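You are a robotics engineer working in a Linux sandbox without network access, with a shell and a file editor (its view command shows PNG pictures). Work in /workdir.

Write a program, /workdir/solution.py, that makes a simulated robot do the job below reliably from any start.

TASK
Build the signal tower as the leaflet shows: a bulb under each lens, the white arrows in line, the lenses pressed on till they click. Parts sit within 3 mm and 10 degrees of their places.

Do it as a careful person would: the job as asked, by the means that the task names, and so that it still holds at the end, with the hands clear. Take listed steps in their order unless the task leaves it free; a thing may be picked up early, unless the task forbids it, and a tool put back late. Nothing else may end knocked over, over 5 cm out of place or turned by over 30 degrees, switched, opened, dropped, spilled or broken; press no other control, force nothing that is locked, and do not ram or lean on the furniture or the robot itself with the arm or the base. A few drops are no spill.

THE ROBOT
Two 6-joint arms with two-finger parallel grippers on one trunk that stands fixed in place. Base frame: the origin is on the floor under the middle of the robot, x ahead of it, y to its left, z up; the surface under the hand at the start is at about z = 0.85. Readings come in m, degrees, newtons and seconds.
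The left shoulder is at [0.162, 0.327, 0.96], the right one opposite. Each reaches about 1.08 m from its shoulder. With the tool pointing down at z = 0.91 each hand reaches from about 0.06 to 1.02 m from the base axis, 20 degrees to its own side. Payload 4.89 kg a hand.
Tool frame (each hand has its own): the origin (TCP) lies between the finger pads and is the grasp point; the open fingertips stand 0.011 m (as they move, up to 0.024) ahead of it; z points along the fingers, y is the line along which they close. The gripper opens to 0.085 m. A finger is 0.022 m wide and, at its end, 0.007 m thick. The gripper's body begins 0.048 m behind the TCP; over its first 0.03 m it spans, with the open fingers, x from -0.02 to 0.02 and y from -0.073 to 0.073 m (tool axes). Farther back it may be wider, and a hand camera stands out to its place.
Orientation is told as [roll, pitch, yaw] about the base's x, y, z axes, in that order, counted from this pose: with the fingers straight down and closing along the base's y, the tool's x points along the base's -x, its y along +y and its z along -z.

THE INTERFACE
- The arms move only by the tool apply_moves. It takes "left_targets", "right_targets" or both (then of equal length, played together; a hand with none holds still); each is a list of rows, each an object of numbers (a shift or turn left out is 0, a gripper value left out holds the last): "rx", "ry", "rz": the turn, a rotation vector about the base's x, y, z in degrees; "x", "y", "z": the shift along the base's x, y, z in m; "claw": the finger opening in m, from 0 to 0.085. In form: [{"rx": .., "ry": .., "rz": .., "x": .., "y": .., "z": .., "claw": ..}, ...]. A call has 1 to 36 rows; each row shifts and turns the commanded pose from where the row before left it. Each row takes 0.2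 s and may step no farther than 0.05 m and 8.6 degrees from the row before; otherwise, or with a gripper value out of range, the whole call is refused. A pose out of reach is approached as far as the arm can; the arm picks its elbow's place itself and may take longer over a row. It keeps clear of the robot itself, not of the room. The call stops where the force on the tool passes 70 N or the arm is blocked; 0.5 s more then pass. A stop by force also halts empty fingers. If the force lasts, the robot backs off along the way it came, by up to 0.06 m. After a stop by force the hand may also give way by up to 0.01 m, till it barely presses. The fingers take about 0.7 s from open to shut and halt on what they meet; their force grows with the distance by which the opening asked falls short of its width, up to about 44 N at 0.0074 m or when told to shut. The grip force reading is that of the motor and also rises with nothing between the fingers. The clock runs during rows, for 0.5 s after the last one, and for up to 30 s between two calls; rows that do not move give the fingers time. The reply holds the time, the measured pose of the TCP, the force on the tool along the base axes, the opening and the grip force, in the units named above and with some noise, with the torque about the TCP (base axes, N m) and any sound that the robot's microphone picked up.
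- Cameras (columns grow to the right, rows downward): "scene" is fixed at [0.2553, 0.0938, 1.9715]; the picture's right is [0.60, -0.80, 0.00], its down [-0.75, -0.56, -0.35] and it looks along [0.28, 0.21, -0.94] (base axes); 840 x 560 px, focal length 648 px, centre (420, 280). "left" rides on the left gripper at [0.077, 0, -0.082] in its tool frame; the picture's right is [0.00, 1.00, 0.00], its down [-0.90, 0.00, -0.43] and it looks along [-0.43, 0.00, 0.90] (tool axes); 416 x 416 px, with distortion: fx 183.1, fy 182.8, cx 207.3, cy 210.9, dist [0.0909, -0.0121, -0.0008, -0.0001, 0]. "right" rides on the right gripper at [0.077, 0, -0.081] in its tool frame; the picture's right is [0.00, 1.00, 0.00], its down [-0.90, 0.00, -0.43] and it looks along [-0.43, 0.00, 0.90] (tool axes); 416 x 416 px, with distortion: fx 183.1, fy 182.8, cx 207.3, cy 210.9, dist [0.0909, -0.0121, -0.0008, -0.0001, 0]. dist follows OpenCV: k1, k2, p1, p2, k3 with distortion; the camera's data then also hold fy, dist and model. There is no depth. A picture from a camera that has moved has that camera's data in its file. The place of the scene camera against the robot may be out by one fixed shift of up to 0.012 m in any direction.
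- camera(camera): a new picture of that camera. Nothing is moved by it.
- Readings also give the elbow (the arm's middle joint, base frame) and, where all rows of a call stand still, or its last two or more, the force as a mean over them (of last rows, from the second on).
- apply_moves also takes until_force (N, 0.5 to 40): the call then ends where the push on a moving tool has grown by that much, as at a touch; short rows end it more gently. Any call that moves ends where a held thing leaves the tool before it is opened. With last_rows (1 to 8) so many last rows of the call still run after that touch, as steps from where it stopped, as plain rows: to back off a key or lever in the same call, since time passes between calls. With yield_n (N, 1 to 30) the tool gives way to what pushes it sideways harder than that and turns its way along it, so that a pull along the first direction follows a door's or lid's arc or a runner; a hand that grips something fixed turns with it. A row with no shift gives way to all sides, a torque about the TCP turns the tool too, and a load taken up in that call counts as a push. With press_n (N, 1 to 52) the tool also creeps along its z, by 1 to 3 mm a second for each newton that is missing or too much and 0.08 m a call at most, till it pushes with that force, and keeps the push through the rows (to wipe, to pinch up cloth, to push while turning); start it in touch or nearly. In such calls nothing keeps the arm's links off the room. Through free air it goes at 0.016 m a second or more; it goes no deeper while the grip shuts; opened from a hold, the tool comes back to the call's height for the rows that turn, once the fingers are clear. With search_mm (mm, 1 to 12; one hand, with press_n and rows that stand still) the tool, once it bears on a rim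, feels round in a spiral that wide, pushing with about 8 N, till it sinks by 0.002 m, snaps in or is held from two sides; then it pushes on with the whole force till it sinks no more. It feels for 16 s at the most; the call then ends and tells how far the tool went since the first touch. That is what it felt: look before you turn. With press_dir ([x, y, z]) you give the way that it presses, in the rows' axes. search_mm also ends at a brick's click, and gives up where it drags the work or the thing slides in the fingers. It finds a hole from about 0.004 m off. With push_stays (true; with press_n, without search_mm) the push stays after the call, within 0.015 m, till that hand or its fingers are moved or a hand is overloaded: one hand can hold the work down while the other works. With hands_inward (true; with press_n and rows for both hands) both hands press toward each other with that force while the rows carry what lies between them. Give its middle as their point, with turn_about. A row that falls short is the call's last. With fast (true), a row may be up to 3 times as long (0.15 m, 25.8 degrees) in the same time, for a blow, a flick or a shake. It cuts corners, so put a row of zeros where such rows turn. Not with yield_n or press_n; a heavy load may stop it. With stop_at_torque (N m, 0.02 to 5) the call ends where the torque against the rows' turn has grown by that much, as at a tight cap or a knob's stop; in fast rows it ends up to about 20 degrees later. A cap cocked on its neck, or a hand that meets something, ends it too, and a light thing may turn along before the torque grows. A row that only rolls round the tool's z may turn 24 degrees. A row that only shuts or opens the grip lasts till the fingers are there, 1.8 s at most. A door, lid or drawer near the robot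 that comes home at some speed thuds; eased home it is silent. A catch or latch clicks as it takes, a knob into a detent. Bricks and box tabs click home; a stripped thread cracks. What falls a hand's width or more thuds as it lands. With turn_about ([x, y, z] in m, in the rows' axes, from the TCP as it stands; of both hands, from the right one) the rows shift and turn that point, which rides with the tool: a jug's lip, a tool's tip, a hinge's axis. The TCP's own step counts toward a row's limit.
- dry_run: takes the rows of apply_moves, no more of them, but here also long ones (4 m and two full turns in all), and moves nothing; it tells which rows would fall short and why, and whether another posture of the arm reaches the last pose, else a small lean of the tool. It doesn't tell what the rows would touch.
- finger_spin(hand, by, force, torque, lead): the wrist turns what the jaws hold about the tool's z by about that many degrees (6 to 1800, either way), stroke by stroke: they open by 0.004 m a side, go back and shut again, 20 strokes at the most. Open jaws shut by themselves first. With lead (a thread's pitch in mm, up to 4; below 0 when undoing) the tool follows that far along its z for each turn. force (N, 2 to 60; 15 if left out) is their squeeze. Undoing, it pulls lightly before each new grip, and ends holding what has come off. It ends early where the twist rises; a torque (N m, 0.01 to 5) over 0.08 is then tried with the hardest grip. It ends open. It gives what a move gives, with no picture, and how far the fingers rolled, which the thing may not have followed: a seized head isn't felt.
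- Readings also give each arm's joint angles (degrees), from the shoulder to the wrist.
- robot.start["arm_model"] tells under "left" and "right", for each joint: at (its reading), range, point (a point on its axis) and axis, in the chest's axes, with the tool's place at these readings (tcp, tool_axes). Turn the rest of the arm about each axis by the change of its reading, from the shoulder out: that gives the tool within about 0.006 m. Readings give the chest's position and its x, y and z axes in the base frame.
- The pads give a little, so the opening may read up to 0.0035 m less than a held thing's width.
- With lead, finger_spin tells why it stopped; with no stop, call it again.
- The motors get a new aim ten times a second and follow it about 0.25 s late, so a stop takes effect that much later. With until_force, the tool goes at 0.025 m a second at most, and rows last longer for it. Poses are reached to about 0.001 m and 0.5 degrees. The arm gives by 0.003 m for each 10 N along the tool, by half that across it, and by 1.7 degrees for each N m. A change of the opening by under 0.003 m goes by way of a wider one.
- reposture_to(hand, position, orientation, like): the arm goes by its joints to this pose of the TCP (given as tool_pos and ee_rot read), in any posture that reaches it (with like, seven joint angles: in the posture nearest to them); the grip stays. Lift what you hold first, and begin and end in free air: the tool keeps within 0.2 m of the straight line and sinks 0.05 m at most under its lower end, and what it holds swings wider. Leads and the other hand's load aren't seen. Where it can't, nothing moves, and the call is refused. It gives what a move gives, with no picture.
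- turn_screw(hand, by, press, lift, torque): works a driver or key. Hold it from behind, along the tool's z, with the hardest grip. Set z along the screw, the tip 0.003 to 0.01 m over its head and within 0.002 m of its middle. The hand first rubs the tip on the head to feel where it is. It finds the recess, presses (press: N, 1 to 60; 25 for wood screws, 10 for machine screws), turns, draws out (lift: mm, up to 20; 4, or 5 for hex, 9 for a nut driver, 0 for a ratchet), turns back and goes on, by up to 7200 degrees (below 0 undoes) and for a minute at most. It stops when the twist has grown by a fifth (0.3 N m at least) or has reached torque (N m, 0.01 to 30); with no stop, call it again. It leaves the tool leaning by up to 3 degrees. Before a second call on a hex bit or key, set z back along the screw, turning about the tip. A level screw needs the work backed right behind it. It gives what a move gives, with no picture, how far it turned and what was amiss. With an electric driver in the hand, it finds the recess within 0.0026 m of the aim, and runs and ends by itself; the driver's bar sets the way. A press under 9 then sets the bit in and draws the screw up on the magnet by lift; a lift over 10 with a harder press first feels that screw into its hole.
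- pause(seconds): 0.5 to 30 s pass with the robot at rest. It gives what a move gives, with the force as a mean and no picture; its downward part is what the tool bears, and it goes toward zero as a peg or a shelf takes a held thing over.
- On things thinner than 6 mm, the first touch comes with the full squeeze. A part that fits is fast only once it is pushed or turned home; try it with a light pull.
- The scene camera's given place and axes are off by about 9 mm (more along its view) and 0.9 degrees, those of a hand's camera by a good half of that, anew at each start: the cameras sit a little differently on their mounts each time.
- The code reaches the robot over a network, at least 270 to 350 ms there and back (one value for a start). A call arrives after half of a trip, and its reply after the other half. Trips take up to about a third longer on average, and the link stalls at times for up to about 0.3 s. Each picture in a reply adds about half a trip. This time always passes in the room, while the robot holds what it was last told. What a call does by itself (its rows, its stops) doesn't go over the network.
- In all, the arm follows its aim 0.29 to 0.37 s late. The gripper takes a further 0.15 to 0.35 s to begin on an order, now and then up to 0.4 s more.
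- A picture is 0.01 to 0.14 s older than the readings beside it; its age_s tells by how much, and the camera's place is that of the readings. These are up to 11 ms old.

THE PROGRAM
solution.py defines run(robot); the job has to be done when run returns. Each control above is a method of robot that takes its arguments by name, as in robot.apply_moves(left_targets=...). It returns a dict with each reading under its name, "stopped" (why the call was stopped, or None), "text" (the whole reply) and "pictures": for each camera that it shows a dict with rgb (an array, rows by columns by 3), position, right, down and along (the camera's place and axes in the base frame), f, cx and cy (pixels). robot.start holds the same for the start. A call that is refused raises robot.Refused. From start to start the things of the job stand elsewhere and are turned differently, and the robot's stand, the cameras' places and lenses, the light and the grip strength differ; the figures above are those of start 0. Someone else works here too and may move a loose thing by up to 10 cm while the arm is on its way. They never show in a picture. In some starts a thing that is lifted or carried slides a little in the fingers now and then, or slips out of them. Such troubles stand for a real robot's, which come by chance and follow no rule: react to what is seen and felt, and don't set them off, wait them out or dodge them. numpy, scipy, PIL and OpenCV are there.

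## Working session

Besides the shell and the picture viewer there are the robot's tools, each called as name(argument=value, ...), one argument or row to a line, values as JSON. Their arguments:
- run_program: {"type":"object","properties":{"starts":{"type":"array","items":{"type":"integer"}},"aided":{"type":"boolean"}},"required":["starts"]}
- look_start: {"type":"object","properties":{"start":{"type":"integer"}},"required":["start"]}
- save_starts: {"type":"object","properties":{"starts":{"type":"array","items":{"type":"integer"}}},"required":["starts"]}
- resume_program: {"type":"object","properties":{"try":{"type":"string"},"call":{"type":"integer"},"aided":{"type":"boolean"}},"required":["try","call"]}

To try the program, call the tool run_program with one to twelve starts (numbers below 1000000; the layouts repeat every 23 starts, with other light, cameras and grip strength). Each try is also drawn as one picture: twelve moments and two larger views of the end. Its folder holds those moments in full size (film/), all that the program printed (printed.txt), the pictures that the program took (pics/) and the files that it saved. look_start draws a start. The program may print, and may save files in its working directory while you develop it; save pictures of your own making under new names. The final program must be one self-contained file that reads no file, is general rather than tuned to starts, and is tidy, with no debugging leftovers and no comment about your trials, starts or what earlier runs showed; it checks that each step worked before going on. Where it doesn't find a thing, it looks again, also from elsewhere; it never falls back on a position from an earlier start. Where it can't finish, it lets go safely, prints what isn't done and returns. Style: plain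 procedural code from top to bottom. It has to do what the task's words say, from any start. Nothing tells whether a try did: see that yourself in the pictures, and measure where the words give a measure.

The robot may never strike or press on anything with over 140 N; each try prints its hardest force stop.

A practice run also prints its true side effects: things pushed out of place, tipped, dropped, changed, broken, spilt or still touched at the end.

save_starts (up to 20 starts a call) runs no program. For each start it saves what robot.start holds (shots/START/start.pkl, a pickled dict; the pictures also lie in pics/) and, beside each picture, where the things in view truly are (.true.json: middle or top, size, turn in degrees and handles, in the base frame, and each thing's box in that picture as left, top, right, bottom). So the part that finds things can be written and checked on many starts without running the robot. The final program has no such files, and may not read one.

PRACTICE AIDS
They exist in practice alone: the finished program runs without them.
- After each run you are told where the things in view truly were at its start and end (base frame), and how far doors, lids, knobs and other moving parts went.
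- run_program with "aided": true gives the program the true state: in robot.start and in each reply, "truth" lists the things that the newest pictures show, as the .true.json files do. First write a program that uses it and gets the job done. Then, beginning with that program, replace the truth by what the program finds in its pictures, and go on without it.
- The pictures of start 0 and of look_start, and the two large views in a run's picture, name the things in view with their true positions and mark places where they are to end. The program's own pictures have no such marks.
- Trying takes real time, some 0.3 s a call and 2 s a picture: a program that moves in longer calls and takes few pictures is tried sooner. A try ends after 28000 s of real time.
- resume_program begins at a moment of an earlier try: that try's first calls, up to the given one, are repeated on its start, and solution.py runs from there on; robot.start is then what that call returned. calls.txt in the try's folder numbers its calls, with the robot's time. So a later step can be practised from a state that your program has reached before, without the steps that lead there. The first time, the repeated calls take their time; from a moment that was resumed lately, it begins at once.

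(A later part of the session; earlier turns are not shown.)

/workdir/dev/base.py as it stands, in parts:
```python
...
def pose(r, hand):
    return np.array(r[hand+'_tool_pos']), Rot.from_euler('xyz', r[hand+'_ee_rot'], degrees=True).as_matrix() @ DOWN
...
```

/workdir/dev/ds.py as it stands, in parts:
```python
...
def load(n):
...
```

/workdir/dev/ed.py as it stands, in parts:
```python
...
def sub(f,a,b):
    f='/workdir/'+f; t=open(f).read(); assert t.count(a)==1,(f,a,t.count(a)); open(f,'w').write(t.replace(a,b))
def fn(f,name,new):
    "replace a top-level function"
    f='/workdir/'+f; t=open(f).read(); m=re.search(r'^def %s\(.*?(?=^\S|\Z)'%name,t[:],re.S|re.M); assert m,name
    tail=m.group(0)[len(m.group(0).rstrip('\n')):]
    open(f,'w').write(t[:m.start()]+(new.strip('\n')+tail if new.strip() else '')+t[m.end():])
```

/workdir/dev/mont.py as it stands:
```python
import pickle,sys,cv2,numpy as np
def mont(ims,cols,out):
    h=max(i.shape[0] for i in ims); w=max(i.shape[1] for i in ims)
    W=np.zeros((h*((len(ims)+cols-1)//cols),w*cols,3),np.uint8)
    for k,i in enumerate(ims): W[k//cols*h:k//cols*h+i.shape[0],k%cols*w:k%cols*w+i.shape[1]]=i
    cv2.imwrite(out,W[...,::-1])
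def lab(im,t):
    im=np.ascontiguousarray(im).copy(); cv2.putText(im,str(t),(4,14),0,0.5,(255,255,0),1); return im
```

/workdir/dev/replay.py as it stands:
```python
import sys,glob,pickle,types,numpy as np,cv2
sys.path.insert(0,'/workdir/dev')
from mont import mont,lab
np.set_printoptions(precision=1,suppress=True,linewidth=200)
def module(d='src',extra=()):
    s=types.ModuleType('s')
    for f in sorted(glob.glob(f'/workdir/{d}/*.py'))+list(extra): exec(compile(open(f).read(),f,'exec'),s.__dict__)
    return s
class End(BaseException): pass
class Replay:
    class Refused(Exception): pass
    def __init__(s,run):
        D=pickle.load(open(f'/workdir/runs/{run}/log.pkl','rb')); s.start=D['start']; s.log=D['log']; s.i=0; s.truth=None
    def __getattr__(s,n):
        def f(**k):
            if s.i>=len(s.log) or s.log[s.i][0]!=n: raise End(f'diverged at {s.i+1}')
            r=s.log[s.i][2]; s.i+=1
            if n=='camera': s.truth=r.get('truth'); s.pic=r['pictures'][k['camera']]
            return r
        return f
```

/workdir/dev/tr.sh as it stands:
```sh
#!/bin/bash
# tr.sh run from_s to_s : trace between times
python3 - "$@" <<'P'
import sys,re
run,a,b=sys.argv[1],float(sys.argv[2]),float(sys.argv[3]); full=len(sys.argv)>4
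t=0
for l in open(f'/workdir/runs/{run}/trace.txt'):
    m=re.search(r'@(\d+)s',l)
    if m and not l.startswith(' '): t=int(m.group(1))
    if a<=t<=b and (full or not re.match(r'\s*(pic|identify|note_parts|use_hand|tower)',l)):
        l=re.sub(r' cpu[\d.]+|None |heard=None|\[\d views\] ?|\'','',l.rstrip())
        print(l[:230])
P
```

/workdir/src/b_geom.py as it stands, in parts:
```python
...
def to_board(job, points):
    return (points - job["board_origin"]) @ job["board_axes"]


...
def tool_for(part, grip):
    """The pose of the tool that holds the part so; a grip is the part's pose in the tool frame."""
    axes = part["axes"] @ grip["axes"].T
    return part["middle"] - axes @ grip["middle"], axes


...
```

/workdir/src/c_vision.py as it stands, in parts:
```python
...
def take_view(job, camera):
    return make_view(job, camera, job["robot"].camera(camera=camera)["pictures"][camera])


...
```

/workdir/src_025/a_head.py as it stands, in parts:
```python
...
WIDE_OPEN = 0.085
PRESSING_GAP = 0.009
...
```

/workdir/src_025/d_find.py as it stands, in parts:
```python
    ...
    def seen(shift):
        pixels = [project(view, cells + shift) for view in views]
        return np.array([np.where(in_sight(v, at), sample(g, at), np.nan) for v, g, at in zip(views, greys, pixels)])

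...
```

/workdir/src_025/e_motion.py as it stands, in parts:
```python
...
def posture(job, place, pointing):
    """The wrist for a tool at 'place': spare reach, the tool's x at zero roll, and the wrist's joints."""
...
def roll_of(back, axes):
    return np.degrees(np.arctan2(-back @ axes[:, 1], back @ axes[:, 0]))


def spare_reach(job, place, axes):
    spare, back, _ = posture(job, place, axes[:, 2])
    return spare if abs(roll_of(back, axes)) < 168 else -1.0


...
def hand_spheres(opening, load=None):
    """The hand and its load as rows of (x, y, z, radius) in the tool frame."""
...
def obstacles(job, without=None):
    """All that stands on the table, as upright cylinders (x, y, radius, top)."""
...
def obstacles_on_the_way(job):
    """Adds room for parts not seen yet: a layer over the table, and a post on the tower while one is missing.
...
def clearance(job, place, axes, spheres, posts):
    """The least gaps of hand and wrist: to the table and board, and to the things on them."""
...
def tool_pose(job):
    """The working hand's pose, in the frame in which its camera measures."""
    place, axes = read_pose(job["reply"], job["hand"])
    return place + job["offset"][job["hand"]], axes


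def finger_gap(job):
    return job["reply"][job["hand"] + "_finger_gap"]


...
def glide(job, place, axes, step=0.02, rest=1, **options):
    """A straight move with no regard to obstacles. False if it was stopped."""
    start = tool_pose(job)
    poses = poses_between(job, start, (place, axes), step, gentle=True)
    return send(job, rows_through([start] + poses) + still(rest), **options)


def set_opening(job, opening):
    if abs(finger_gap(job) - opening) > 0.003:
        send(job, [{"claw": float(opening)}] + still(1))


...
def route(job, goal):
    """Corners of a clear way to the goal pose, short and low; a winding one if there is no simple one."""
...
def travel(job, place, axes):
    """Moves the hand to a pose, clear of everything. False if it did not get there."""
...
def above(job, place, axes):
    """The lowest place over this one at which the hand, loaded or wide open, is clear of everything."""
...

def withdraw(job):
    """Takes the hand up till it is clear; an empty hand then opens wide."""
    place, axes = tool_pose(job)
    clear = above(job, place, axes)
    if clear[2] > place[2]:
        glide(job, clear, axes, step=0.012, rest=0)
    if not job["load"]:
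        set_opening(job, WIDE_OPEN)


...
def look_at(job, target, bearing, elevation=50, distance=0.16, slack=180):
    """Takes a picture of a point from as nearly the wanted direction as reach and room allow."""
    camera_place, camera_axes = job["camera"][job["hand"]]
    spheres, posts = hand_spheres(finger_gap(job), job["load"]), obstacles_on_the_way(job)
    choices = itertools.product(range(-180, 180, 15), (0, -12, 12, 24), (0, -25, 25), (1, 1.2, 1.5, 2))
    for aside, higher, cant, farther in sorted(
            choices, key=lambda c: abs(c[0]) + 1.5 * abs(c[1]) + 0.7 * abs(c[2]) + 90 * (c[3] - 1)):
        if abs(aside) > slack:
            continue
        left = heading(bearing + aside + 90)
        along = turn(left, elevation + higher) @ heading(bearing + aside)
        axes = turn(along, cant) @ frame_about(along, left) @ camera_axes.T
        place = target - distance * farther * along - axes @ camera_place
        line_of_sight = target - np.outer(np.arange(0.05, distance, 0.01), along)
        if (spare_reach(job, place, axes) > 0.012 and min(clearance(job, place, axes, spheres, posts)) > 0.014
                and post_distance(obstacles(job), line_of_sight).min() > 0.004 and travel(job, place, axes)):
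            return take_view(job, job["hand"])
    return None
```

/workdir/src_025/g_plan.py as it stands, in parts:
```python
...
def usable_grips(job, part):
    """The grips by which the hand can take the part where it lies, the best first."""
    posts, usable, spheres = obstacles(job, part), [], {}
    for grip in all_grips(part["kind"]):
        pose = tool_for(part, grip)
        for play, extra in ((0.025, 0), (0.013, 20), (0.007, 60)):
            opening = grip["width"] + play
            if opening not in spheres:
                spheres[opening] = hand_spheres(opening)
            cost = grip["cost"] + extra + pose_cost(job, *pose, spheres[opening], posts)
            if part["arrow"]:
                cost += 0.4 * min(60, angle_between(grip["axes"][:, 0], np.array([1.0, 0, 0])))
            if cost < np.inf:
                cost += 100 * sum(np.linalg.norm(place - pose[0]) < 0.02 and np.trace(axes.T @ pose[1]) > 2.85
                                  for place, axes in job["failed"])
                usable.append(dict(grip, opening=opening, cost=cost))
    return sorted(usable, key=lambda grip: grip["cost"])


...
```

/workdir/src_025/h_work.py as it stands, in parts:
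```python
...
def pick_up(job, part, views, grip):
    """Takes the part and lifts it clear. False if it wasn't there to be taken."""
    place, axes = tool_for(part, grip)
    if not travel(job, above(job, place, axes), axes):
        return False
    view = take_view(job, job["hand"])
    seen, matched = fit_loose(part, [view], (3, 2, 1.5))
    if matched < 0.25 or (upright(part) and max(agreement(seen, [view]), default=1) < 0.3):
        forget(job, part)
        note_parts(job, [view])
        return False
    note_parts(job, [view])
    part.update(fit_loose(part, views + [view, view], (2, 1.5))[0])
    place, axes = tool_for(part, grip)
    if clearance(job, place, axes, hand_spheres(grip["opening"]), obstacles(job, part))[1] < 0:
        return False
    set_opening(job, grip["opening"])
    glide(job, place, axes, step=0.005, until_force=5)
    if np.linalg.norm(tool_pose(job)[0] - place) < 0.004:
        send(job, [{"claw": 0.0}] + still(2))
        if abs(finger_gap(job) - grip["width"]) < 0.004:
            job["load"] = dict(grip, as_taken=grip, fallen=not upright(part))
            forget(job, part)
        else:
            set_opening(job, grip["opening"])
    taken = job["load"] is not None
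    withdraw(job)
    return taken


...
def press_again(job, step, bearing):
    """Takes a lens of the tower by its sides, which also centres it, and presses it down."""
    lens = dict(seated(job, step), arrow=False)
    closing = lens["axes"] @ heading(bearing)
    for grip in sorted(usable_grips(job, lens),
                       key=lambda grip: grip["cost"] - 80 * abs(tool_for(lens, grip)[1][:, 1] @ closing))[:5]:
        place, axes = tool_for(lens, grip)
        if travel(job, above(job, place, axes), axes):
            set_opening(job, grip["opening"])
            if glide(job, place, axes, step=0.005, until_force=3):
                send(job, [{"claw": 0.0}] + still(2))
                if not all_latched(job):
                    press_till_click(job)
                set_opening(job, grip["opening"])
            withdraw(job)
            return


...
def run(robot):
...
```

run_program(
  starts=[136,0,1,5,7,13,18,21],
  aided=true,
)

```text
start 136: the program ran to its end; ended at 682 s after 265 calls; force stops 0; side effects: none; picture: runs/025_start136/film.png
truly, at the start (base frame, m): bulb middle [0.395, 0.408, 0.865], turned 10.0 degrees; bulb middle [0.396, 0.549, 0.865], turned 40.0 degrees; bulb middle [0.519, 0.643, 0.865], turned 46.0 degrees; green lens middle [0.632, 0.186, 0.874], turned -4.0 degrees; orange lens middle [0.536, 0.552, 0.886], turned -30.0 degrees; red lens middle [0.476, 0.122, 0.883], turned 18.0 degrees; tower foot middle [0.53, 0.37, 0.903], turned -90.0 degrees; grey kit board middle [0.525, 0.37, 0.86], turned -90.0 degrees; black cylinder middle [0.711, 0.264, 0.909], turned 58.0 degrees; black cylinder middle [0.66, 0.317, 0.909], turned 21.0 degrees
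truly, at the end (base frame, m): green lens middle [0.53, 0.37, 0.961], turned -89.0 degrees; orange lens middle [0.53, 0.37, 1.001], turned -89.0 degrees; red lens middle [0.53, 0.37, 1.038], turned -89.0 degrees; tower foot middle [0.53, 0.37, 0.903], turned -90.0 degrees; grey kit board middle [0.525, 0.37, 0.86], turned -90.0 degrees
truly, parts that move: loose front film margin turns from -100 (shut) to 100 (open) degrees: 0.1 at the start, 0.1 to 0.1 on the way, 0.1 at the end
The green slipped from the fingers.
The tower is built.
heard [(154, 'snap'), (205, 'snap'), (262, 'snap')]

start 0: the program ran to its end; ended at 666 s after 264 calls; force stops 0; side effects: none; picture: runs/025_start0/film.png
truly, at the start (base frame, m): bulb middle [0.43, 0.395, 0.865], turned -52.0 degrees; bulb middle [0.631, 0.448, 0.865], turned -59.0 degrees; bulb middle [0.404, 0.235, 0.865], turned -93.0 degrees; green lens middle [0.505, 0.177, 0.886], turned 5.0 degrees; orange lens middle [0.455, 0.651, 0.874], turned -111.0 degrees; red lens middle [0.636, 0.181, 0.871], turned -173.0 degrees; tower foot middle [0.53, 0.37, 0.903], turned -90.0 degrees; emergency stop button middle [0.538, 0.936, 0.995], slid to 0.0 (shut 0.0, open 0.005); grey kit board middle [0.525, 0.37, 0.86], turned -90.0 degrees; loose back film margin middle [0.674, 0.901, 1.019], turned to -0.0 degrees (shut -100.0, open 100.0)
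truly, at the end (base frame, m): green lens middle [0.53, 0.37, 0.961], turned -91.0 degrees; orange lens middle [0.53, 0.37, 1.001], turned -90.0 degrees; red lens middle [0.53, 0.37, 1.038], turned -89.0 degrees; tower foot middle [0.53, 0.37, 0.903], turned -90.0 degrees; grey kit board middle [0.525, 0.37, 0.86], turned -90.0 degrees
truly, parts that move: emergency stop button slides from 0 (shut) to 5 (open) mm: 0 at the start, 0 to 0 on the way, 0 at the end; loose back film margin turns from -100 (shut) to 100 (open) degrees: -0 at the start, -0 to -0 on the way, -0 at the end; loose front film margin turns from -100 (shut) to 100 (open) degrees: 0.1 at the start, 0.1 to 0.1 on the way, 0.1 at the end
The orange slipped from the fingers.
FAULT red [ 6.  -1.1  0. ]
The tower is built.
heard [(75, 'snap'), (171, 'snap'), (261, 'snap')]

start 1: the program ran to its end; ended at 767 s after 284 calls; force stops 0; side effects: none; picture: runs/025_start1/film.png
truly, at the start (base frame, m): bulb middle [0.798, 0.115, 0.865], turned -12.0 degrees; bulb middle [0.714, 0.096, 0.865], turned 29.0 degrees; bulb middle [0.711, -0.283, 0.865], turned 176.0 degrees; green lens middle [0.675, 0.03, 0.874], turned -147.0 degrees; orange lens middle [0.575, -0.056, 0.874], turned 156.0 degrees; red lens middle [0.831, -0.128, 0.877], turned -48.0 degrees; black cylinder middle [0.796, -0.281, 0.909], turned 13.0 degrees; black cylinder middle [0.796, -0.207, 0.909], turned -24.0 degrees; black cylinder middle [0.871, -0.277, 0.909], turned 50.0 degrees; black cylinder middle [0.87, -0.205, 0.909], turned -61.0 degrees; signal tower leaflet middle [0.842, -0.573, 0.983], turned -129.0 degrees; tower foot middle [0.742, -0.078, 0.903], turned -135.0 degrees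; grey kit board middle [0.739, -0.074, 0.86], turned -135.0 degrees; black cylinder middle [0.943, -0.202, 0.909], turned -98.0 degrees
truly, at the end (base frame, m): bulb middle [0.742, -0.078, 0.952], turned -8.0 degrees; bulb middle [0.742, -0.078, 0.992], turned 22.0 degrees; bulb middle [0.742, -0.078, 1.032], turned -176.0 degrees; green lens middle [0.742, -0.078, 0.961], turned -135.0 degrees; orange lens middle [0.742, -0.078, 1.001], turned -134.0 degrees; red lens middle [0.742, -0.078, 1.038], turned -134.0 degrees
truly, parts that move: loose back film margin turns from -100 (shut) to 100 (open) degrees: -0 at the start, -0 to -0 on the way, -0 at the end; emergency stop button slides from 0 (shut) to 5 (open) mm: 0 at the start, 0 to 0 on the way, 0 at the end
FAULT green [3.2 4.5 0. ]
The tower is built.
heard [(127, 'snap'), (180, 'snap'), (281, 'snap')]

start 5: the program ran to its end; ended at 540 s after 159 calls; force stops 0; side effects: none; picture: runs/025_start5/film.png
truly, at the start (base frame, m): bulb middle [0.845, -0.114, 0.865], turned 170.0 degrees; bulb middle [0.725, 0.07, 0.865], turned -86.0 degrees; bulb middle [0.646, -0.124, 0.877], turned -77.0 degrees; green lens middle [0.566, -0.325, 0.874], turned 180.0 degrees; orange lens middle [0.786, 0.137, 0.874], turned 30.0 degrees; red lens middle [0.647, -0.018, 0.877], turned 25.0 degrees; black cylinder middle [0.796, -0.207, 0.909], turned -24.0 degrees; tower foot middle [0.742, -0.078, 0.903], turned -135.0 degrees; black cylinder middle [0.796, -0.281, 0.909], turned 13.0 degrees; grey kit board middle [0.739, -0.074, 0.86], turned -135.0 degrees
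truly, at the end (base frame, m): bulb middle [0.915, -0.163, 0.865], turned 169.0 degrees; bulb middle [0.725, 0.07, 0.865], turned -86.0 degrees; bulb middle [0.646, -0.124, 0.877], turned -77.0 degrees; green lens middle [0.566, -0.325, 0.874], turned 180.0 degrees; orange lens middle [0.786, 0.137, 0.874], turned 30.0 degrees; red lens middle [0.647, -0.018, 0.877], turned 25.0 degrees
Not done: bulb, green, bulb, orange, bulb, red
heard []

start 7: the program ran to its end; ended at 959 s after 372 calls; force stops 0; side effects: none; picture: runs/025_start7/film.png
truly, at the start (base frame, m): bulb middle [0.389, 0.388, 0.865], turned -99.0 degrees; bulb middle [0.397, 0.464, 0.865], turned -129.0 degrees; bulb middle [0.484, 0.449, 0.877], turned -105.0 degrees; green lens middle [0.624, 0.114, 0.88], turned 0.0 degrees; orange lens middle [0.432, 0.606, 0.881], turned -78.0 degrees; red lens middle [0.516, 0.075, 0.871], turned 88.0 degrees; tower foot middle [0.53, 0.37, 0.903], turned -90.0 degrees; grey kit board middle [0.525, 0.37, 0.86], turned -90.0 degrees; black cylinder middle [0.66, 0.317, 0.909], turned 21.0 degrees; black cylinder middle [0.71, 0.37, 0.909], turned -16.0 degrees; black cylinder middle [0.759, 0.424, 0.909], turned -53.0 degrees; black cylinder middle [0.712, 0.264, 0.909], turned 58.0 degrees
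truly, at the end (base frame, m): bulb middle [0.69, 0.333, 0.858], turned 42.0 degrees; green lens middle [0.53, 0.37, 0.961], turned -89.0 degrees; orange lens middle [0.53, 0.37, 1.001], turned -91.0 degrees; red lens middle [0.516, 0.075, 0.871], turned 88.0 degrees; tower foot middle [0.53, 0.37, 0.903], turned -90.0 degrees; grey kit board middle [0.525, 0.37, 0.86], turned -90.0 degrees
truly, parts that move: loose front film margin turns from -100 (shut) to 100 (open) degrees: 0.1 at the start, 0.1 to 0.1 on the way, 0.1 at the end
FAULT green [6.4 3.2 0. ]
The green slipped from the fingers.
Not done: bulb, red
heard [(225, 'snap'), (304, 'snap')]

start 13: the program ran to its end; ended at 582 s after 229 calls; force stops 0; side effects: none; picture: runs/025_start13/film.png
truly, at the start (base frame, m): bulb middle [0.577, 0.72, 0.865], turned -17.0 degrees; bulb middle [0.624, 0.663, 0.877], turned 40.0 degrees; bulb middle [0.523, 0.253, 0.877], turned -170.0 degrees; green lens middle [0.61, 0.179, 0.886], turned 150.0 degrees; orange lens middle [0.476, 0.697, 0.874], turned 99.0 degrees; red lens middle [0.437, 0.382, 0.871], turned -133.0 degrees; emergency stop button middle [0.588, 0.986, 0.995], slid to 0.0 (shut 0.0, open 0.005); loose front film margin middle [0.584, 1.06, 0.922], turned to 0.1 degrees (shut -100.0, open 100.0); wooden dowel middle [0.623, 0.99, 0.899], turned -55.0 degrees; teach pendant middle [0.68, 1.071, 0.951], turned -90.0 degrees
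truly, at the end (base frame, m): green lens middle [0.58, 0.42, 0.961], turned -90.0 degrees; orange lens middle [0.58, 0.42, 1.001], turned -89.0 degrees; red lens middle [0.58, 0.42, 1.038], turned -89.0 degrees; tower foot middle [0.58, 0.42, 0.903], turned -90.0 degrees; grey kit board middle [0.575, 0.42, 0.86], turned -90.0 degrees
truly, parts that move: emergency stop button slides from 0 (shut) to 5 (open) mm: 0 at the start, 0 to 0 on the way, 0 at the end; loose front film margin turns from -100 (shut) to 100 (open) degrees: 0.1 at the start, 0.1 to 0.1 on the way, 0.1 at the end
FAULT orange [3.2 3.9 0. ]
The tower is built.
heard [(71, 'snap'), (168, 'snap'), (185, 'pop'), (197, 'snap'), (226, 'snap')]

start 18: the program ran to its end; ended at 577 s after 235 calls; force stops 0; side effects: none; picture: runs/025_start18/film.png
truly, at the start (base frame, m): bulb middle [0.701, 0.561, 0.865], turned -146.0 degrees; bulb middle [0.433, 0.632, 0.865], turned 20.0 degrees; bulb middle [0.687, 0.474, 0.865], turned 152.0 degrees; green lens middle [0.623, 0.298, 0.886], turned 145.0 degrees; orange lens middle [0.466, 0.501, 0.874], turned -134.0 degrees; red lens middle [0.511, 0.313, 0.883], turned -91.0 degrees
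truly, at the end (base frame, m): green lens middle [0.58, 0.42, 0.961], turned -90.0 degrees; orange lens middle [0.58, 0.42, 1.001], turned -90.0 degrees; red lens middle [0.58, 0.42, 1.038], turned -90.0 degrees; tower foot middle [0.58, 0.42, 0.903], turned -90.0 degrees; grey kit board middle [0.575, 0.42, 0.86], turned -90.0 degrees
truly, parts that move: emergency stop button slides from 0 (shut) to 5 (open) mm: 0 at the start, 0 to 0 on the way, 0 at the end; loose back film margin turns from -100 (shut) to 100 (open) degrees: -0 at the start, -0 to -0 on the way, -0 at the end
FAULT orange [ 1.7 -8.3  0. ]
The tower is built.
heard [(73, 'snap'), (181, 'snap'), (232, 'snap')]

start 21: the program ran to its end; ended at 582 s after 225 calls; force stops 0; side effects: none; picture: runs/025_start21/film.png
truly, at the start (base frame, m): bulb middle [0.395, 0.408, 0.865], turned 10.0 degrees; bulb middle [0.396, 0.549, 0.865], turned 40.0 degrees; bulb middle [0.519, 0.643, 0.865], turned 46.0 degrees; green lens middle [0.632, 0.186, 0.874], turned -4.0 degrees; orange lens middle [0.536, 0.552, 0.886], turned -30.0 degrees; red lens middle [0.476, 0.122, 0.883], turned 18.0 degrees; tower foot middle [0.53, 0.37, 0.903], turned -90.0 degrees; grey kit board middle [0.525, 0.37, 0.86], turned -90.0 degrees; black cylinder middle [0.711, 0.264, 0.909], turned 58.0 degrees; black cylinder middle [0.66, 0.317, 0.909], turned 21.0 degrees; black cylinder middle [0.71, 0.37, 0.909], turned -16.0 degrees; black cylinder middle [0.762, 0.319, 0.909], turned 95.0 degrees
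truly, at the end (base frame, m): green lens middle [0.53, 0.37, 0.961], turned -90.0 degrees; orange lens middle [0.53, 0.37, 1.001], turned -90.0 degrees; red lens middle [0.53, 0.37, 1.038], turned -90.0 degrees; tower foot middle [0.53, 0.37, 0.903], turned -90.0 degrees; grey kit board middle [0.525, 0.37, 0.86], turned -90.0 degrees
truly, parts that move: loose front film margin turns from -100 (shut) to 100 (open) degrees: 0.1 at the start, 0.1 to 0.1 on the way, 0.1 at the end
FAULT green [ 8.8 -1.9  0. ]
The tower is built.
heard [(114, 'snap'), (165, 'snap'), (222, 'snap')]
```

```bash
cd /workdir; dev/tr.sh 025_start5 0 600 x | head -120
```

```text
survey [0.73, -0.07, 0.862] 135 -> True  @43s
    pic #3
    pic #5
    pic #7
    pic #9
    pic #11
  calibrate -> True [741.645, -77.295, 848.89][4.98, -4.325, 0.74, -5.156, -7.441, -3.375][-0.578, -0.456, -0.247] @26s
    pic #13
    pic #15
    pic #17
    pic #19
    pic #21
  calibrate [10 views] -> True [741.779, -77.664, 850.214][3.706, -2.32, -0.643, -1.321, -4.241, -3.169][-0.646, -0.466, -0.19] @43s
  note_parts -> bulb(724.1 70.8 864.4 t0 a37 s0.81) bulb(843.8 -113.7 863.9 t0 a37 s0.79) bulb(645.4 -123.6 876.5 t0 a37 s0.61) green(564.7 -325.1 873.4 t1 a38 s0.79) orange(785.3 137.7 875.0 t1 a37 s0.80) red(646.0 -17.9 876.9 t1
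    identify bulb [0.724, 0.071, 0.875] 0.0300 -> bulb(724.1 70.8 864.4 t0 a37 s0.81)  ERR[-0.9, 0.8, -0.6] t0 a-176 @43s
    identify bulb [0.845, -0.113, 0.875] 0.0300 -> bulb(843.8 -113.7 863.9 t0 a37 s0.79)  ERR[-1.2, 0.3, -1.1] t0 a80 @43s
    identify bulb [0.646, -0.126, 0.875] 0.0300 -> bulb(645.4 -123.6 876.5 t0 a37 s0.61)  ERR[-0.6, 0.4, -0.5] t0 a-167 @43s
    identify green [0.574, -0.302, 0.875] 0.0300 -> green(564.7 -325.1 873.4 t1 a38 s0.79)  ERR[-1.3, -0.1, -0.6] t0 a90 @43s
    identify orange [0.776, 0.128, 0.875] 0.0300 -> orange(785.3 137.7 875.0 t1 a37 s0.80)  ERR[-0.7, 0.7, 1.0] t0 a-60 @43s
    identify red [0.648, -0.016, 0.875] 0.0300 -> red(646.0 -17.9 876.9 t15 a35 s0.64)  ERR[-1.0, 0.1, -0.1] t16 a-65 @43s
use_hand right ->  @43s
examine bulb(843.8 -113.7 863.9 t0 a37 s0.79) -> bulb(844.1 -113.3 863.9 t0 a37 s0.85) ERR[-0.9, 0.7, -1.1] t0 a80 @59s
    pic #23
    pic #25
  identify bulb [0.844, -0.114, 0.864] 0.0160 -> bulb(844.1 -113.3 863.9 t0 a37 s0.85)  ERR[-0.9, 0.7, -1.1] t0 a80 @59s
  note_parts -> bulb(724.1 70.8 864.4 t0 a37 s0.81) bulb(844.1 -113.3 863.9 t0 a37 s0.85) bulb(645.4 -123.6 876.5 t0 a37 s0.61) green(564.7 -325.1 873.4 t1 a38 s0.79) orange(785.3 137.7 875.0 t1 a37 s0.80) red(646.0 -17.9 876.9 t1
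    identify bulb [0.9, -0.143, 0.875] 0.0300 ->  @59s
plan_move bulb(844.1 -113.3 863.9 t0 a37 s0.85) -> [grip(0.0 0.0 23.2 lean-0.0 spin-90 w0.041 c5) bulb(741.8 -77.7 952.2 t0 a46*)]  @59s
pick_up bulb(844.1 -113.3 863.9 t0 a37 s0.85) grip(0.0 0.0 23.2 lean-0.0 spin-90 w0.041 c5) #27 -> False bulb(844.4 -113.4 863.8 t0 a37 s0.85) ERR[-0.6, 0.6, -1.2] t0 a80 @81s
use_hand right ->  @81s
examine bulb(844.4 -113.4 863.8 t0 a37 s0.85) -> [] bulb(844.4 -113.4 863.8 t0 a37 s0.85) ERR[-70.6, 49.6, -1.2] t0 a79 @110s
    pic #35
    pic #37
  identify bulb [0.844, -0.113, 0.864] 0.0160 ->  @94s
    pic #39
  identify bulb [0.844, -0.113, 0.864] 0.0160 ->  @99s
    pic #42
  identify bulb [0.844, -0.113, 0.864] 0.0160 ->  @110s
  note_parts -> bulb(724.1 70.8 864.4 t0 a37 s0.81) bulb(645.4 -123.6 876.5 t0 a37 s0.61) green(564.7 -325.1 873.4 t1 a38 s0.79) orange(785.3 137.7 875.0 t1 a37 s0.80) red(646.0 -17.9 876.9 t15 a35 s0.64) bulb(914.8 -162.8 865.2 t
    identify bulb [0.915, -0.163, 0.875] 0.0300 -> bulb(914.8 -162.8 865.2 t0 a37 s0.84)  ERR[-0.2, 0.2, 0.2] t0 a79 @110s
    identify bulb [0.936, -0.202, 0.875] 0.0300 ->  @110s
    identify bulb [0.86, -0.215, 0.875] 0.0300 ->  @110s
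    identify bulb [0.934, -0.265, 0.875] 0.0300 ->  @110s
examine bulb(914.8 -162.8 865.2 t0 a37 s0.84) -> bulb(914.6 -162.6 864.6 t0 a37 s0.83) ERR[-0.4, 0.4, -0.4] t0 a79 @121s
    pic #44
    pic #46
  identify bulb [0.915, -0.163, 0.865] 0.0160 -> bulb(914.6 -162.6 864.6 t0 a37 s0.83)  ERR[-0.4, 0.4, -0.4] t0 a79 @121s
  note_parts -> bulb(724.1 70.8 864.4 t0 a37 s0.81) bulb(645.4 -123.6 876.5 t0 a37 s0.61) green(564.7 -325.1 873.4 t1 a38 s0.79) orange(785.3 137.7 875.0 t1 a37 s0.80) red(646.0 -17.9 876.9 t15 a35 s0.64) bulb(914.6 -162.6 864.6 t
    identify bulb [0.775, -0.236, 0.875] 0.0300 ->  @121s
    identify bulb [0.829, -0.322, 0.875] 0.0300 ->  @121s
plan_move bulb(914.6 -162.6 864.6 t0 a37 s0.83) -> [grip(2.3 0.0 22.8 lean22.5 spin-75 w0.041 c69) bulb(741.8 -77.7 952.2 t0 a46*)]  @121s
pick_up bulb(914.6 -162.6 864.6 t0 a37 s0.83) grip(2.3 0.0 22.8 lean22.5 spin-75 w0.041 c69) -> False bulb(914.6 -162.6 864.6 t0 a37 s0.83) ERR[-0.4, 0.4, -0.4] t0 a79 @121s
  travel [0.912, -0.157, 0.975]  -> False  @121s
use_hand right ->  @121s
examine bulb(914.6 -162.6 864.6 t0 a37 s0.83) -> bulb(914.3 -162.4 864.8 t0 a37 s0.81) ERR[-0.7, 0.6, -0.2] t0 a79 @134s
    pic #48
    pic #50
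  identify bulb [0.915, -0.163, 0.865] 0.0160 -> bulb(914.3 -162.4 864.8 t0 a37 s0.81)  ERR[-0.7, 0.6, -0.2] t0 a79 @134s
  note_parts -> bulb(724.1 70.8 864.4 t0 a37 s0.81) bulb(645.4 -123.6 876.5 t0 a37 s0.61) green(564.7 -325.1 873.4 t1 a38 s0.79) orange(785.3 137.7 875.0 t1 a37 s0.80) red(646.0 -17.9 876.9 t15 a35 s0.64) bulb(914.3 -162.4 864.8 t
    identify bulb [0.83, -0.322, 0.875] 0.0300 ->  @134s
plan_move bulb(914.3 -162.4 864.8 t0 a37 s0.81) -> [grip(-2.3 0.0 22.8 lean-22.5 spin105 w0.041 c83) bulb(741.8 -77.7 952.2 t0 a46*)]  @134s
pick_up bulb(914.3 -162.4 864.8 t0 a37 s0.81) grip(-2.3 0.0 22.8 lean-22.5 spin105 w0.041 c83) -> False bulb(914.3 -162.4 864.8 t0 a37 s0.81) ERR[-0.7, 0.6, -0.2] t0 a79 @134s
  travel [0.912, -0.156, 0.975]  -> False  @134s
use_hand right ->  @134s
examine bulb(914.3 -162.4 864.8 t0 a37 s0.81) -> bulb(914.3 -162.6 864.5 t0 a37 s0.81) ERR[-0.7, 0.4, -0.5] t0 a79 @148s
    pic #52
    pic #54
  identify bulb [0.914, -0.162, 0.865] 0.0160 -> bulb(914.3 -162.6 864.5 t0 a37 s0.81)  ERR[-0.7, 0.4, -0.5] t0 a79 @148s
  note_parts -> bulb(724.1 70.8 864.4 t0 a37 s0.81) bulb(645.4 -123.6 876.5 t0 a37 s0.61) green(564.7 -325.1 873.4 t1 a38 s0.79) orange(785.3 137.7 875.0 t1 a37 s0.80) red(646.0 -17.9 876.9 t15 a35 s0.64) bulb(914.3 -162.6 864.5 t
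    identify bulb [0.779, -0.24, 0.875] 0.0300 ->  @148s
    identify bulb [0.83, -0.323, 0.875] 0.0300 ->  @148s
plan_move bulb(914.3 -162.6 864.5 t0 a37 s0.81) -> [grip(2.3 0.0 22.8 lean22.5 spin-75 w0.041 c169) bulb(741.8 -77.7 952.2 t0 a46*)]  @148s
pick_up bulb(914.3 -162.6 864.5 t0 a37 s0.81) grip(2.3 0.0 22.8 lean22.5 spin-75 w0.041 c169) -> False bulb(914.3 -162.6 864.5 t0 a37 s0.81) ERR[-0.7, 0.4, -0.5] t0 a79 @148s
  travel [0.912, -0.156, 0.974]  -> False  @148s
use_hand right ->  @148s
examine bulb(914.3 -162.6 864.5 t0 a37 s0.81) -> bulb(914.5 -162.6 864.6 t0 a37 s0.80) ERR[-0.5, 0.4, -0.4] t0 a79 @162s
    pic #56
    pic #58
  identify bulb [0.914, -0.163, 0.864] 0.0160 -> bulb(914.5 -162.6 864.6 t0 a37 s0.80)  ERR[-0.5, 0.4, -0.4] t0 a79 @162s
  note_parts -> bulb(724.1 70.8 864.4 t0 a37 s0.81) bulb(645.4 -123.6 876.5 t0 a37 s0.61) green(564.7 -325.1 873.4 t1 a38 s0.79) orange(785.3 137.7 875.0 t1 a37 s0.80) red(646.0 -17.9 876.9 t15 a35 s0.64) bulb(914.5 -162.6 864.6 t
    identify bulb [0.83, -0.322, 0.875] 0.0300 ->  @162s
    identify red [0.785, -0.369, 0.875] 0.0300 ->  @162s
plan_move bulb(914.5 -162.6 864.6 t0 a37 s0.80) -> [grip(-2.3 0.0 22.8 lean-22.5 spin105 w0.041 c184) bulb(741.8 -77.7 952.2 t0 a46*)]  @162s
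pick_up bulb(914.5 -162.6 864.6 t0 a37 s0.80) grip(-2.3 0.0 22.8 lean-22.5 spin105 w0.041 c184) -> False bulb(914.5 -162.6 864.6 t0 a37 s0.80) ERR[-0.5, 0.4, -0.4] t0 a79 @162s
  travel [0.912, -0.156, 0.975]  -> False  @162s
use_hand right ->  @162s
examine bulb(914.5 -162.6 864.6 t0 a37 s0.80) -> bulb(914.6 -162.3 864.5 t0 a37 s0.81) ERR[-0.4, 0.7, -0.5] t0 a79 @176s
    pic #60
    pic #62
  identify bulb [0.914, -0.163, 0.865] 0.0160 -> bulb(914.6 -162.3 864.5 t0 a37 s0.81)  ERR[-0.4, 0.7, -0.5] t0 a79 @176s
  note_parts -> bulb(724.1 70.8 864.4 t0 a37 s0.81) bulb(645.4 -123.6 876.5 t0 a37 s0.61) green(564.7 -325.1 873.4 t1 a38 s0.79) orange(785.3 137.7 875.0 t1 a37 s0.80) red(646.0 -17.9 876.9 t15 a35 s0.64) bulb(914.6 -162.3 864.5 t
    identify bulb [0.829, -0.321, 0.875] 0.0300 ->  @176s
    identify red [0.785, -0.37, 0.875] 0.0300 ->  @176s
plan_move bulb(914.6 -162.3 864.5 t0 a37 s0.81) -> [grip(2.3 0.0 22.8 lean22.5 spin-75 w0.041 c268) bulb(741.8 -77.7 952.2 t0 a46*)]  @176s
pick_up bulb(914.6 -162.3 864.5 t0 a37 s0.81) grip(2.3 0.0 22.8 lean22.5 spin-75 w0.041 c268) -> False bulb(914.6 -162.3 864.5 t0 a37 s0.81) ERR[-0.4, 0.7, -0.5] t0 a79 @176s
  travel [0.912, -0.156, 0.974]  -> False  @176s
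use_hand right ->  @176s
examine bulb(914.6 -162.3 864.5 t0 a37 s0.81) -> bulb(914.7 -162.7 864.2 t0 a37 s0.81) ERR[-0.3, 0.3, -0.8] t0 a79 @189s
    pic #64
    pic #66
  identify bulb [0.915, -0.162, 0.865] 0.0160 -> bulb(914.7 -162.7 864.2 t0 a37 s0.81)  ERR[-0.3, 0.3, -0.8] t0 a79 @189s
  note_parts -> bulb(724.1 70.8 864.4 t0 a37 s0.81) bulb(645.4 -123.6 876.5 t0 a37 s0.61) green(564.7 -325.1 873.4 t1 a38 s0.79) orange(785.3 137.7 875.0 t1 a37 s0.80) red(646.0 -17.9 876.9 t15 a35 s0.64) bulb(914.7 -162.7 864.2 t
    identify bulb [0.829, -0.322, 0.875] 0.0300 ->  @189s
    identify red [0.784, -0.373, 0.875] 0.0300 ->  @189s
plan_move bulb(914.7 -162.7 864.2 t0 a37 s0.81) -> [grip(-2.3 0.0 22.8 lean-22.5 spin105 w0.041 c284) bulb(741.8 -77.7 952.2 t0 a46*)]  @189s
pick_up bulb(914.7 -162.7 864.2 t0 a37 s0.81) grip(-2.3 0.0 22.8 lean-22.5 spin105 w0.041 c284) -> False bulb(914.7 -162.7 864.2 t0 a37 s0.81) ERR[-0.3, 0.3, -0.8] t0 a79 @189s
  travel [0.912, -0.157, 0.974]  -> False  @189s
use_hand right ->  @189s
examine bulb(914.7 -162.7 864.2 t0 a37 s0.81) -> bulb(914.6 -162.6 864.4 t0 a37 s0.81) ERR[-0.4, 0.4, -0.6] t0 a79 @204s
    pic #68
    pic #70
  identify bulb [0.915, -0.163, 0.864] 0.0160 -> bulb(914.6 -162.6 864.4 t0 a37 s0.81)  ERR[-0.4, 0.4, -0.6] t0 a79 @204s
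  note_parts -> bulb(724.1 70.8 864.4 t0 a37 s0.81) bulb(645.4 -123.6 876.5 t0 a37 s0.61) green(564.7 -325.1 873.4 t1 a38 s0.79) orange(785.3 137.7 875.0 t1 a37 s0.80) red(646.0 -17.9 876.9 t15 a35 s0.64) bulb(914.6 -162.6 864.4 t
    identify bulb [0.78, -0.24, 0.875] 0.0300 ->  @204s
    identify bulb [0.83, -0.322, 0.875] 0.0300 ->  @204s
    identify red [0.783, -0.37, 0.875] 0.0300 ->  @204s
plan_move bulb(914.6 -162.6 864.4 t0 a37 s0.81) -> [grip(2.3 0.0 22.8 lean22.5 spin-75 w0.029 c374) bulb(741.8 -77.7 952.2 t0 a46*)]  @204s
pick_up bulb(914.6 -162.6 864.4 t0 a37 s0.81) grip(2.3 0.0 22.8 lean22.5 spin-75 w0.029 c374) -> False bulb(914.6 -162.6 864.4 t0 a37 s0.81) ERR[-0.4, 0.4, -0.6] t0 a79 @204s
  travel [0.912, -0.156, 0.974]  -> False  @204s
use_hand right ->  @204sTraceback (most recent call last):
  File "<stdin>", line 9, in <module>
BrokenPipeError: [Errno 32] Broken pipe
```

```bash
cd /workdir && dev/tr.sh 025_start7 130 420 | head -50; echo ...; dev/tr.sh 025_start7 700 1000 | head -40
```

```text
examine green(624.4 112.9 879.1 t14 a39 s0.78) -> green(623.6 112.9 880.3 t15 a-92* s0.81) ERR[-0.4, -1.1, 0.3] t16 a-90 @137s
plan_move green(623.6 112.9 880.3 t15 a-92* s0.81) -> [grip(0.0 0.0 9.0 lean-0.0 spin-0 w0.075 c11) green(529.7 369.4 961.9 t0 a-179*)]  @137s
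measure_load view -> grip(-0.5 0.1 5.5 lean-0.3 spin0 w0.075 c11)green(530.9 368.9 988.0 t0 a-178) ERR[-0.1, -1.1, 1.0] t0 a-178 @163s
lower green(536.0 372.5 961.9 t0 a-179*) 0.0180 0.0140 -> 0.0143  @169s
finish_step  -> False  @185s
recover  ->  @254s
  finish_step  -> False  @199s
  calibrate -> True [529.737, 369.531, 850.839][-3.907, -0.318, -5.208, 8.574, -2.817, 6.387][-0.488, -0.992, 0.029] @221s
  finish_step  -> False  @234s
examine bulb(396.7 464.3 864.9 t0 a37 s0.81) -> bulb(396.4 463.7 865.1 t0 a37 s0.85) ERR[-0.6, -0.3, 0.1] t0 a141 @269s
plan_move bulb(396.4 463.7 865.1 t0 a37 s0.85) -> [grip(0.0 0.0 23.2 lean-0.0 spin-105 w0.041 c0) bulb(529.7 369.5 952.8 t0 a31*)]  @269s
insert bulb(529.7 369.5 952.8 t0 a31*) -> True  @309s
  measure_load view -> grip(0.1 0.4 23.0 lean-1.2 spin-105 w0.041 c0)bulb(529.4 369.6 978.0 t1 a31) ERR[-0.6, -0.4, 2.0] t1 a136 @292s
  lower bulb(529.7 369.5 952.8 t0 a31*) 0.0130 -> 0.0014  @300s
    #119 {until_force: 2} touch pos[0.5306, 0.37, 0.9772] F[-0.4, -0.4, 0.4] gap0.0159 
  #120 {press_n: 6, yield_n: 1}  pos[0.5306, 0.3701, 0.9763] F[-1.7, -0.2, 6.9] gap0.0159 
finish_step  -> True  @319s
examine green(653.2 370.0 873.4 t90 a126 s0.56) -> green(653.6 370.1 875.2 t89 a125 s0.70) ERR[-0.4, -0.9, 0.2] t90 a-55 @329s
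plan_move green(653.6 370.1 875.2 t89 a125 s0.70) -> [grip(11.6 0.0 20.2 lean52.5 spin-15 w0.075 c101) green(562.2 230.1 886.8 t0 a-59)]  @329s
set_down green(562.2 230.1 886.8 t0 a-59) -> True  @373s
  measure_load view -> grip(9.2 0.5 20.6 lean49.6 spin35 w0.075 c101)green(560.1 231.7 905.4 t3 a-9) ERR[-0.9, -1.3, 1.4] t1 a-8 @361s
  lower green(562.2 230.1 886.8 t0 a-59) 0.0060 -> 0.0024  @367s
    #142 {until_force: 2} touch pos[0.562, 0.222, 0.9095] F[-0.8, 0.9, 0.1] gap0.0492 
examine green(562.2 230.1 886.8 t0 a-59) -> green(562.1 230.8 887.1 t0 a-60* s0.81) ERR[-0.9, -0.2, 1.1] t0 a-58 @400s
plan_move green(562.1 230.8 887.1 t0 a-60* s0.81) -> [grip(0.0 0.0 9.0 lean-0.0 spin-0 w0.075 c0) green(529.7 369.5 961.8 t0 a-179*)]  @400s
...
  calibrate -> True [529.578, 369.176, 850.071][-4.131, -1.604, -4.631, 4.261, -2.688, 4.097][-0.593, -1.097, 0.059] @722s
examine orange(432.0 606.1 881.6 t20 a37 s0.75) -> orange(431.9 605.5 880.9 t20 a-165* s0.81) ERR[-1.1, -0.5, -0.1] t20 a-168 @730s
plan_move orange(431.9 605.5 880.9 t20 a-165* s0.81) -> [grip(0.0 0.0 9.0 lean-0.0 spin-0 w0.075 c14) orange(529.6 369.2 1001.0 t0 a-179*)]  @730s
insert orange(529.6 369.2 1001.0 t0 a-179*) -> True  @766s
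  measure_load view -> grip(-0.7 0.6 9.8 lean0.3 spin0 w0.075 c14)orange(529.6 370.4 1024.1 t0 a-179) ERR[-0.4, -0.6, 0.1] t1 a-179 @754s
  lower orange(529.6 369.2 1001.0 t0 a-179*) 0.0120 0.0043 -> 0.0038  @761s
finish_step  -> True  @796s
  click_home orange(530.0 369.2 1002.4 t1 a37 s0.68) -> True  @796s
    #304 {until_force: 3.5} touch pos[0.5305, 0.3698, 1.0496] F[0.2, -0.2, 0.4] gap0.0101 heard=snap
examine bulb(689.7 333.0 859.0 t90 a-52 s0.21) -> bulb(689.3 332.9 858.4 t90 a-49 s0.23) ERR[-0.7, -0.1, 0.4] t90 a-48 @808s
plan_move bulb(689.3 332.9 858.4 t90 a-49 s0.23) ->  @808s
drag bulb(689.3 332.9 858.4 t90 a-49 s0.23) -> False  @808s
  calibrate -> True [530.372, 370.68, 850.868][-4.587, -2.213, 2.753, 2.28, -6.359, -1.139][0.326, 0.489, 0.156] @849s
examine bulb(689.3 332.9 858.4 t90 a-49 s0.23) -> [] bulb(689.3 332.9 858.4 t90 a-49 s0.23) ERR[-0.7, -0.1, 0.4] t90 a-48 @855s
  look_at [0.689, 0.333, 0.858] -84.8807 45 ->  @855s
  look_at [0.689, 0.333, 0.858] 185.1193 45 ->  @855s
look_at [0.487, 0.57, 0.851] 1.0098 65 0.3600 ->  @855s
look_at [0.365, 0.668, 0.851] -38.9902 60 0.2400 ->  @897s
look_at [0.365, 0.668, 0.851] 41.0098 60 0.2400 ->  @897s
look_at [0.525, 0.671, 0.851] 61.0098 60 0.2400 ->  @922s
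look_at [0.525, 0.671, 0.851] 141.0098 60 0.2400 ->  @922s
look_at [0.705, 0.674, 0.851] -138.9902 60 0.2400 ->  @952s
look_at [0.705, 0.674, 0.851] -58.9902 60 0.2400 ->  @952s
```

```bash
cd /workdir/dev && cat > x10.py <<'E'
from replay import *
import copy
s=module('src_025'); pu=s.pick_up; data=[]
def hook(job,part,views,grip):
    data.append(copy.deepcopy(({k:x for k,x in job.items() if k not in('robot',)},part,views,grip)))
    if len(data)==4: raise End()
    return pu(job,part,views,grip)
s.pick_up=hook
try: s.run(Replay('025_start5'))
except End as e: print(e)
pickle.dump(data,open('snap/pick_025_5.pkl','wb'))
E
OMP_NUM_THREADS=1 python3 x10.py
cat > t33.py <<'E'
from replay import *
s=module()
job,part,views,grip=pickle.load(open('snap/pick_025_5.pkl','rb'))[1]
print(np.array(job['clutter'])*1000)
place,axes=s.tool_for(part,grip); up=s.above(job,place,axes)
sp=s.hand_spheres(s.finger_gap(job)); posts=s.obstacles_on_the_way(job)
print(place*1000,axes*100,up*1000,s.finger_gap(job),s.to_board(job,up)*1000)
for dz in np.arange(0,.3,.02):
    p=up+dz*s.UP; print(dz*1000,np.array(s.clearance(job,p,axes,sp,posts))*1000,s.spare_reach(job,p,axes), s.roll_of(s.posture(job,p,axes[:,2])[1],axes))
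print(s.route(job,(up,axes)))
E
OMP_NUM_THREADS=1 python3 t33.py
```

```text
[[ 943.8 -203.    25.   971.2]
 [1015.9 -198.1   25.   971.2]
 [ 796.  -279.4   25.   971.2]
 [ 731.9 -527.5   25.   971.2]
 [ 868.1 -277.3   25.   971.2]
 [ 873.1 -209.4   25.   975.2]
 [ 796.7 -204.4   25.   983.2]
 [ 899.6 -316.6   25.   971.2]]
[ 912.1 -156.5  886.5] [[-34.4  92.8  14.3]
 [ 85.7  37.3 -35.5]
 [-38.3   0.  -92.4]] [ 912.1 -156.5  974.5] 0.085 [176.8  63.  124.3]
0.0 [110.3  -3.7] 0.0007554429092782033 82.0199434784313
20.0 [130.3  11.3] -0.005196338619399721 82.0199434784313
40.0 [150.3  30. ] -0.011589808759585485 82.0199434784313
60.0 [170.3  48.1] -0.01841479079268893 82.0199434784313
80.0 [190.3  67.2] -0.025660763034238143 82.0199434784313
100.0 [210.3  86.8] -0.03331692563239863 82.0199434784313
120.0 [230.3 106.5] -0.0413722648009881 82.0199434784313
140.0 [250.2 126.3] -0.04981561388109235 82.0199434784313
160.0 [269.3 146.2] -0.0586357107501998 82.0199434784313
180.0 [288.6 165.3] -0.06782125121887017 82.0199434784313
200.0 [307.9 180.1] -0.07736093816897294 82.0199434784313
220.0 [327.3 191.1] -0.0872435262919321 82.0199434784313
240.0 [346.8 203.7] -0.09745786237848075 82.0199434784313
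260.0 [366.3 217.5] -0.10799292119216086 82.0199434784313
280.0 [385.9 232.5] -0.11883783702683415 82.0199434784313
None
```

```bash
cd /workdir/dev && python3 - <<'E'
from ed import *
fn('src/e_motion.py','withdraw','''
def has_room(job, place, axes):
    """Whether the hand can be wide open at this pose."""
    return min(clearance(job, place, axes, hand_spheres(WIDE_OPEN), obstacles(job))) > 0.008


def open_wide(job):
    if not job["load"] and has_room(job, *tool_pose(job)):
        set_opening(job, WIDE_OPEN)


def withdraw(job):
    """Takes the hand up till it is clear; an empty hand then opens wide."""
    place, axes = tool_pose(job)
    clear = above(job, place, axes)
    if clear[2] > place[2]:
        glide(job, clear, axes, step=0.012, rest=0)
    open_wide(job)
''')
sub('src/e_motion.py','''            return take_view(job, job["hand"])
''','''            open_wide(job)
            return take_view(job, job["hand"])
''')
sub('src/h_work.py','''    place, axes = tool_for(part, grip)
    if not travel(job, above(job, place, axes), axes):
        return False
    view =''','''    if not hover(job, *tool_for(part, grip), grip["opening"]):
        return False
    view =''')
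sub('src/h_work.py','''    if not travel(job, above(job, place, axes), axes):
        return False
    set_opening(job, PRESSING_GAP)''','''    if not hover(job, place, axes, PRESSING_GAP):
        return False
    set_opening(job, PRESSING_GAP)''')
sub('src/h_work.py','''        if travel(job, above(job, place, axes), axes):
''','''        if hover(job, place, axes, grip["opening"]):
''')
sub('src/e_motion.py','''def withdraw(job):''','''def hover(job, place, axes, opening):
    """Brings the empty hand over a pose, shut to the given opening where room is short. False if it can't."""
    over = above(job, place, axes)
    if not has_room(job, over, axes):
        set_opening(job, min(opening, finger_gap(job)))
    return travel(job, over, axes)


def withdraw(job):''')
sub('src/g_plan.py','''                cost += 100 * sum(np.linalg.norm(place - pose[0]) < 0.02 and np.trace(axes.T @ pose[1]) > 2.85
                                  for place, axes in job["failed"])
                usable.append(dict(grip, opening=opening, cost=cost))
''','''                failures = sum(np.linalg.norm(place - pose[0]) < 0.02 and np.trace(axes.T @ pose[1]) > 2.85
                               for place, axes in job["failed"])
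                if failures < 2:
                    usable.append(dict(grip, opening=opening, cost=cost + 100 * failures))
''')
E
cat mc2.py; cat > t34.py <<'E'
# where did things get moved by someone else (aided logs)
import glob,pickle,numpy as np,os
n=0
for f in sorted(glob.glob('../runs/0*/log.pkl')):
    try: D=pickle.load(open(f,'rb'))
    except Exception: continue
    if not isinstance(D,dict) or not D['start'].get('truth'): continue
    n+=1; seen=[]; out=[]
    for nm,k,r in D['log']:
        if nm!='camera': continue
        held=min(r['left_finger_gap'],r['right_finger_gap'])<.06 if 'left_finger_gap' in r else False
        for t in r.get('truth') or []:
            if t['name'] in('bulb','green lens','orange lens','red lens') and t['centre'][2]<.89:
                c=np.array(t['centre'])
                if not any(a==t['name'] and np.linalg.norm(c-b)<.01 for a,b,_ in seen):
                    seen.append((t['name'],c,t.get('yaw')))
                    same=[(b,y) for a,b,y in seen[:-1] if a==t['name'] and np.linalg.norm(c-b)<.11 and abs(b[2]-c[2])<.02]
                    if same and (t['name']!='bulb' or sum(a=='bulb' for a,_,_ in seen)>3): out.append((t['name'],r.get('time'),same[-1],c,t.get('yaw'),t.get('tilt')))
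    for o in out: print(f[8:-8],o)
print(n)
E
python3 t34.py | cut -c1-170
```

```text
# coverage near the tubes with dragging
from replay import *
import time
s=module(); st=Replay('016_start16').start
feet=[(.53,.37,0),(.53,.42,0),(.63,.37,0),(.58,.42,0),(.742,-.078,-45),(.778,-.184,-45),(.778,.028,-45),(.813,-.148,-45),(.742,-.007,-45)]
rng=np.random.default_rng(int(sys.argv[1])); out=[]
while len(out)<int(sys.argv[2]):
    job=s.new_job(types.SimpleNamespace(start=st)); f=feet[rng.integers(len(feet))]
    job.update(board_origin=np.array([*f[:2],.85]),board_axes=s.turn(s.UP,f[2]),done=int(rng.choice([1,3,5,5])))
    job['hands']=sorted(s.HANDS,key=lambda h:np.linalg.norm(job['arm'][h]['base']-job['board_origin']))
    job['clutter']=[(*s.from_board(job,*q)[:2],0.025,0.975) for q in [(0.13,-0.053),(0.182,-0.106),(0.18,0),(0.232,-0.051),(0.229,0.054),(0.283,0.108)]]
    k=s.STEPS[job['done']]; u,v=rng.uniform(.05,.28),rng.uniform(-.2,.2); mode=rng.choice(['up','lie','lie','lie'])
    if u>0.25 and -0.08<v<0.08: continue
    az=rng.uniform(-180,180); ax={'up':s.UP,'down':-s.UP,'lie':s.heading(az+f[2])}[mode]; p=s.from_board(job,u,v); ob=s.outside_board(job,p)
    part=s.make_part(k,p+s.UP*(s.half_height(k,ax)+.012*(ob<0)),ax); part['arrow']=mode=='up' and k!='bulb'; part['axes']=part['axes']@s.turn(s.UP,az)
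    R=np.vstack([s.rims(part),part['middle']]); d=s.post_distance(np.array(job['clutter']),R).min()
    if not 0<d<0.015 or s.post_distance(s.obstacles(job),R).min()<0 or (ob>0 and s.outside_board(job,R).min()<0): continue
    if min(np.linalg.norm(p-job["arm"][h]["base"]) for h in s.HANDS)>.93: continue
    job['parts']=[part]; t=time.time(); res='long'
    for n in range(10):
        if any(s.plan_move(dict(job,hand=h),part) for h in job['hands']): res='ok%d'%n; break
        pl=next(filter(None,(s.plan_drag(dict(job,hand=h),part) for h in job['hands'])),None)
        if not pl: res='stuck%d'%n; break
        d=pl[2]; 
        if mode=='lie': d=(d+ax*(d@ax))/2
        part['middle']=part['middle']+d
    out.append(res)
    if res!='ok0': print(res,f,k,job['done'],mode,'uv %.3f %.3f az%.0f'%(u,v,az),'->',np.round(s.to_board(job,part['middle'])[:2]*1000),'%.0fs'%(time.time()-t),flush=True)
print({r:out.count(r) for r in set(out)})Traceback (most recent call last):
  File "/workdir/dev/t34.py", line 9, in <module>
    for nm,k,r in D['log']:
        ^^^^^^
ValueError: too many values to unpack (expected 3)
```

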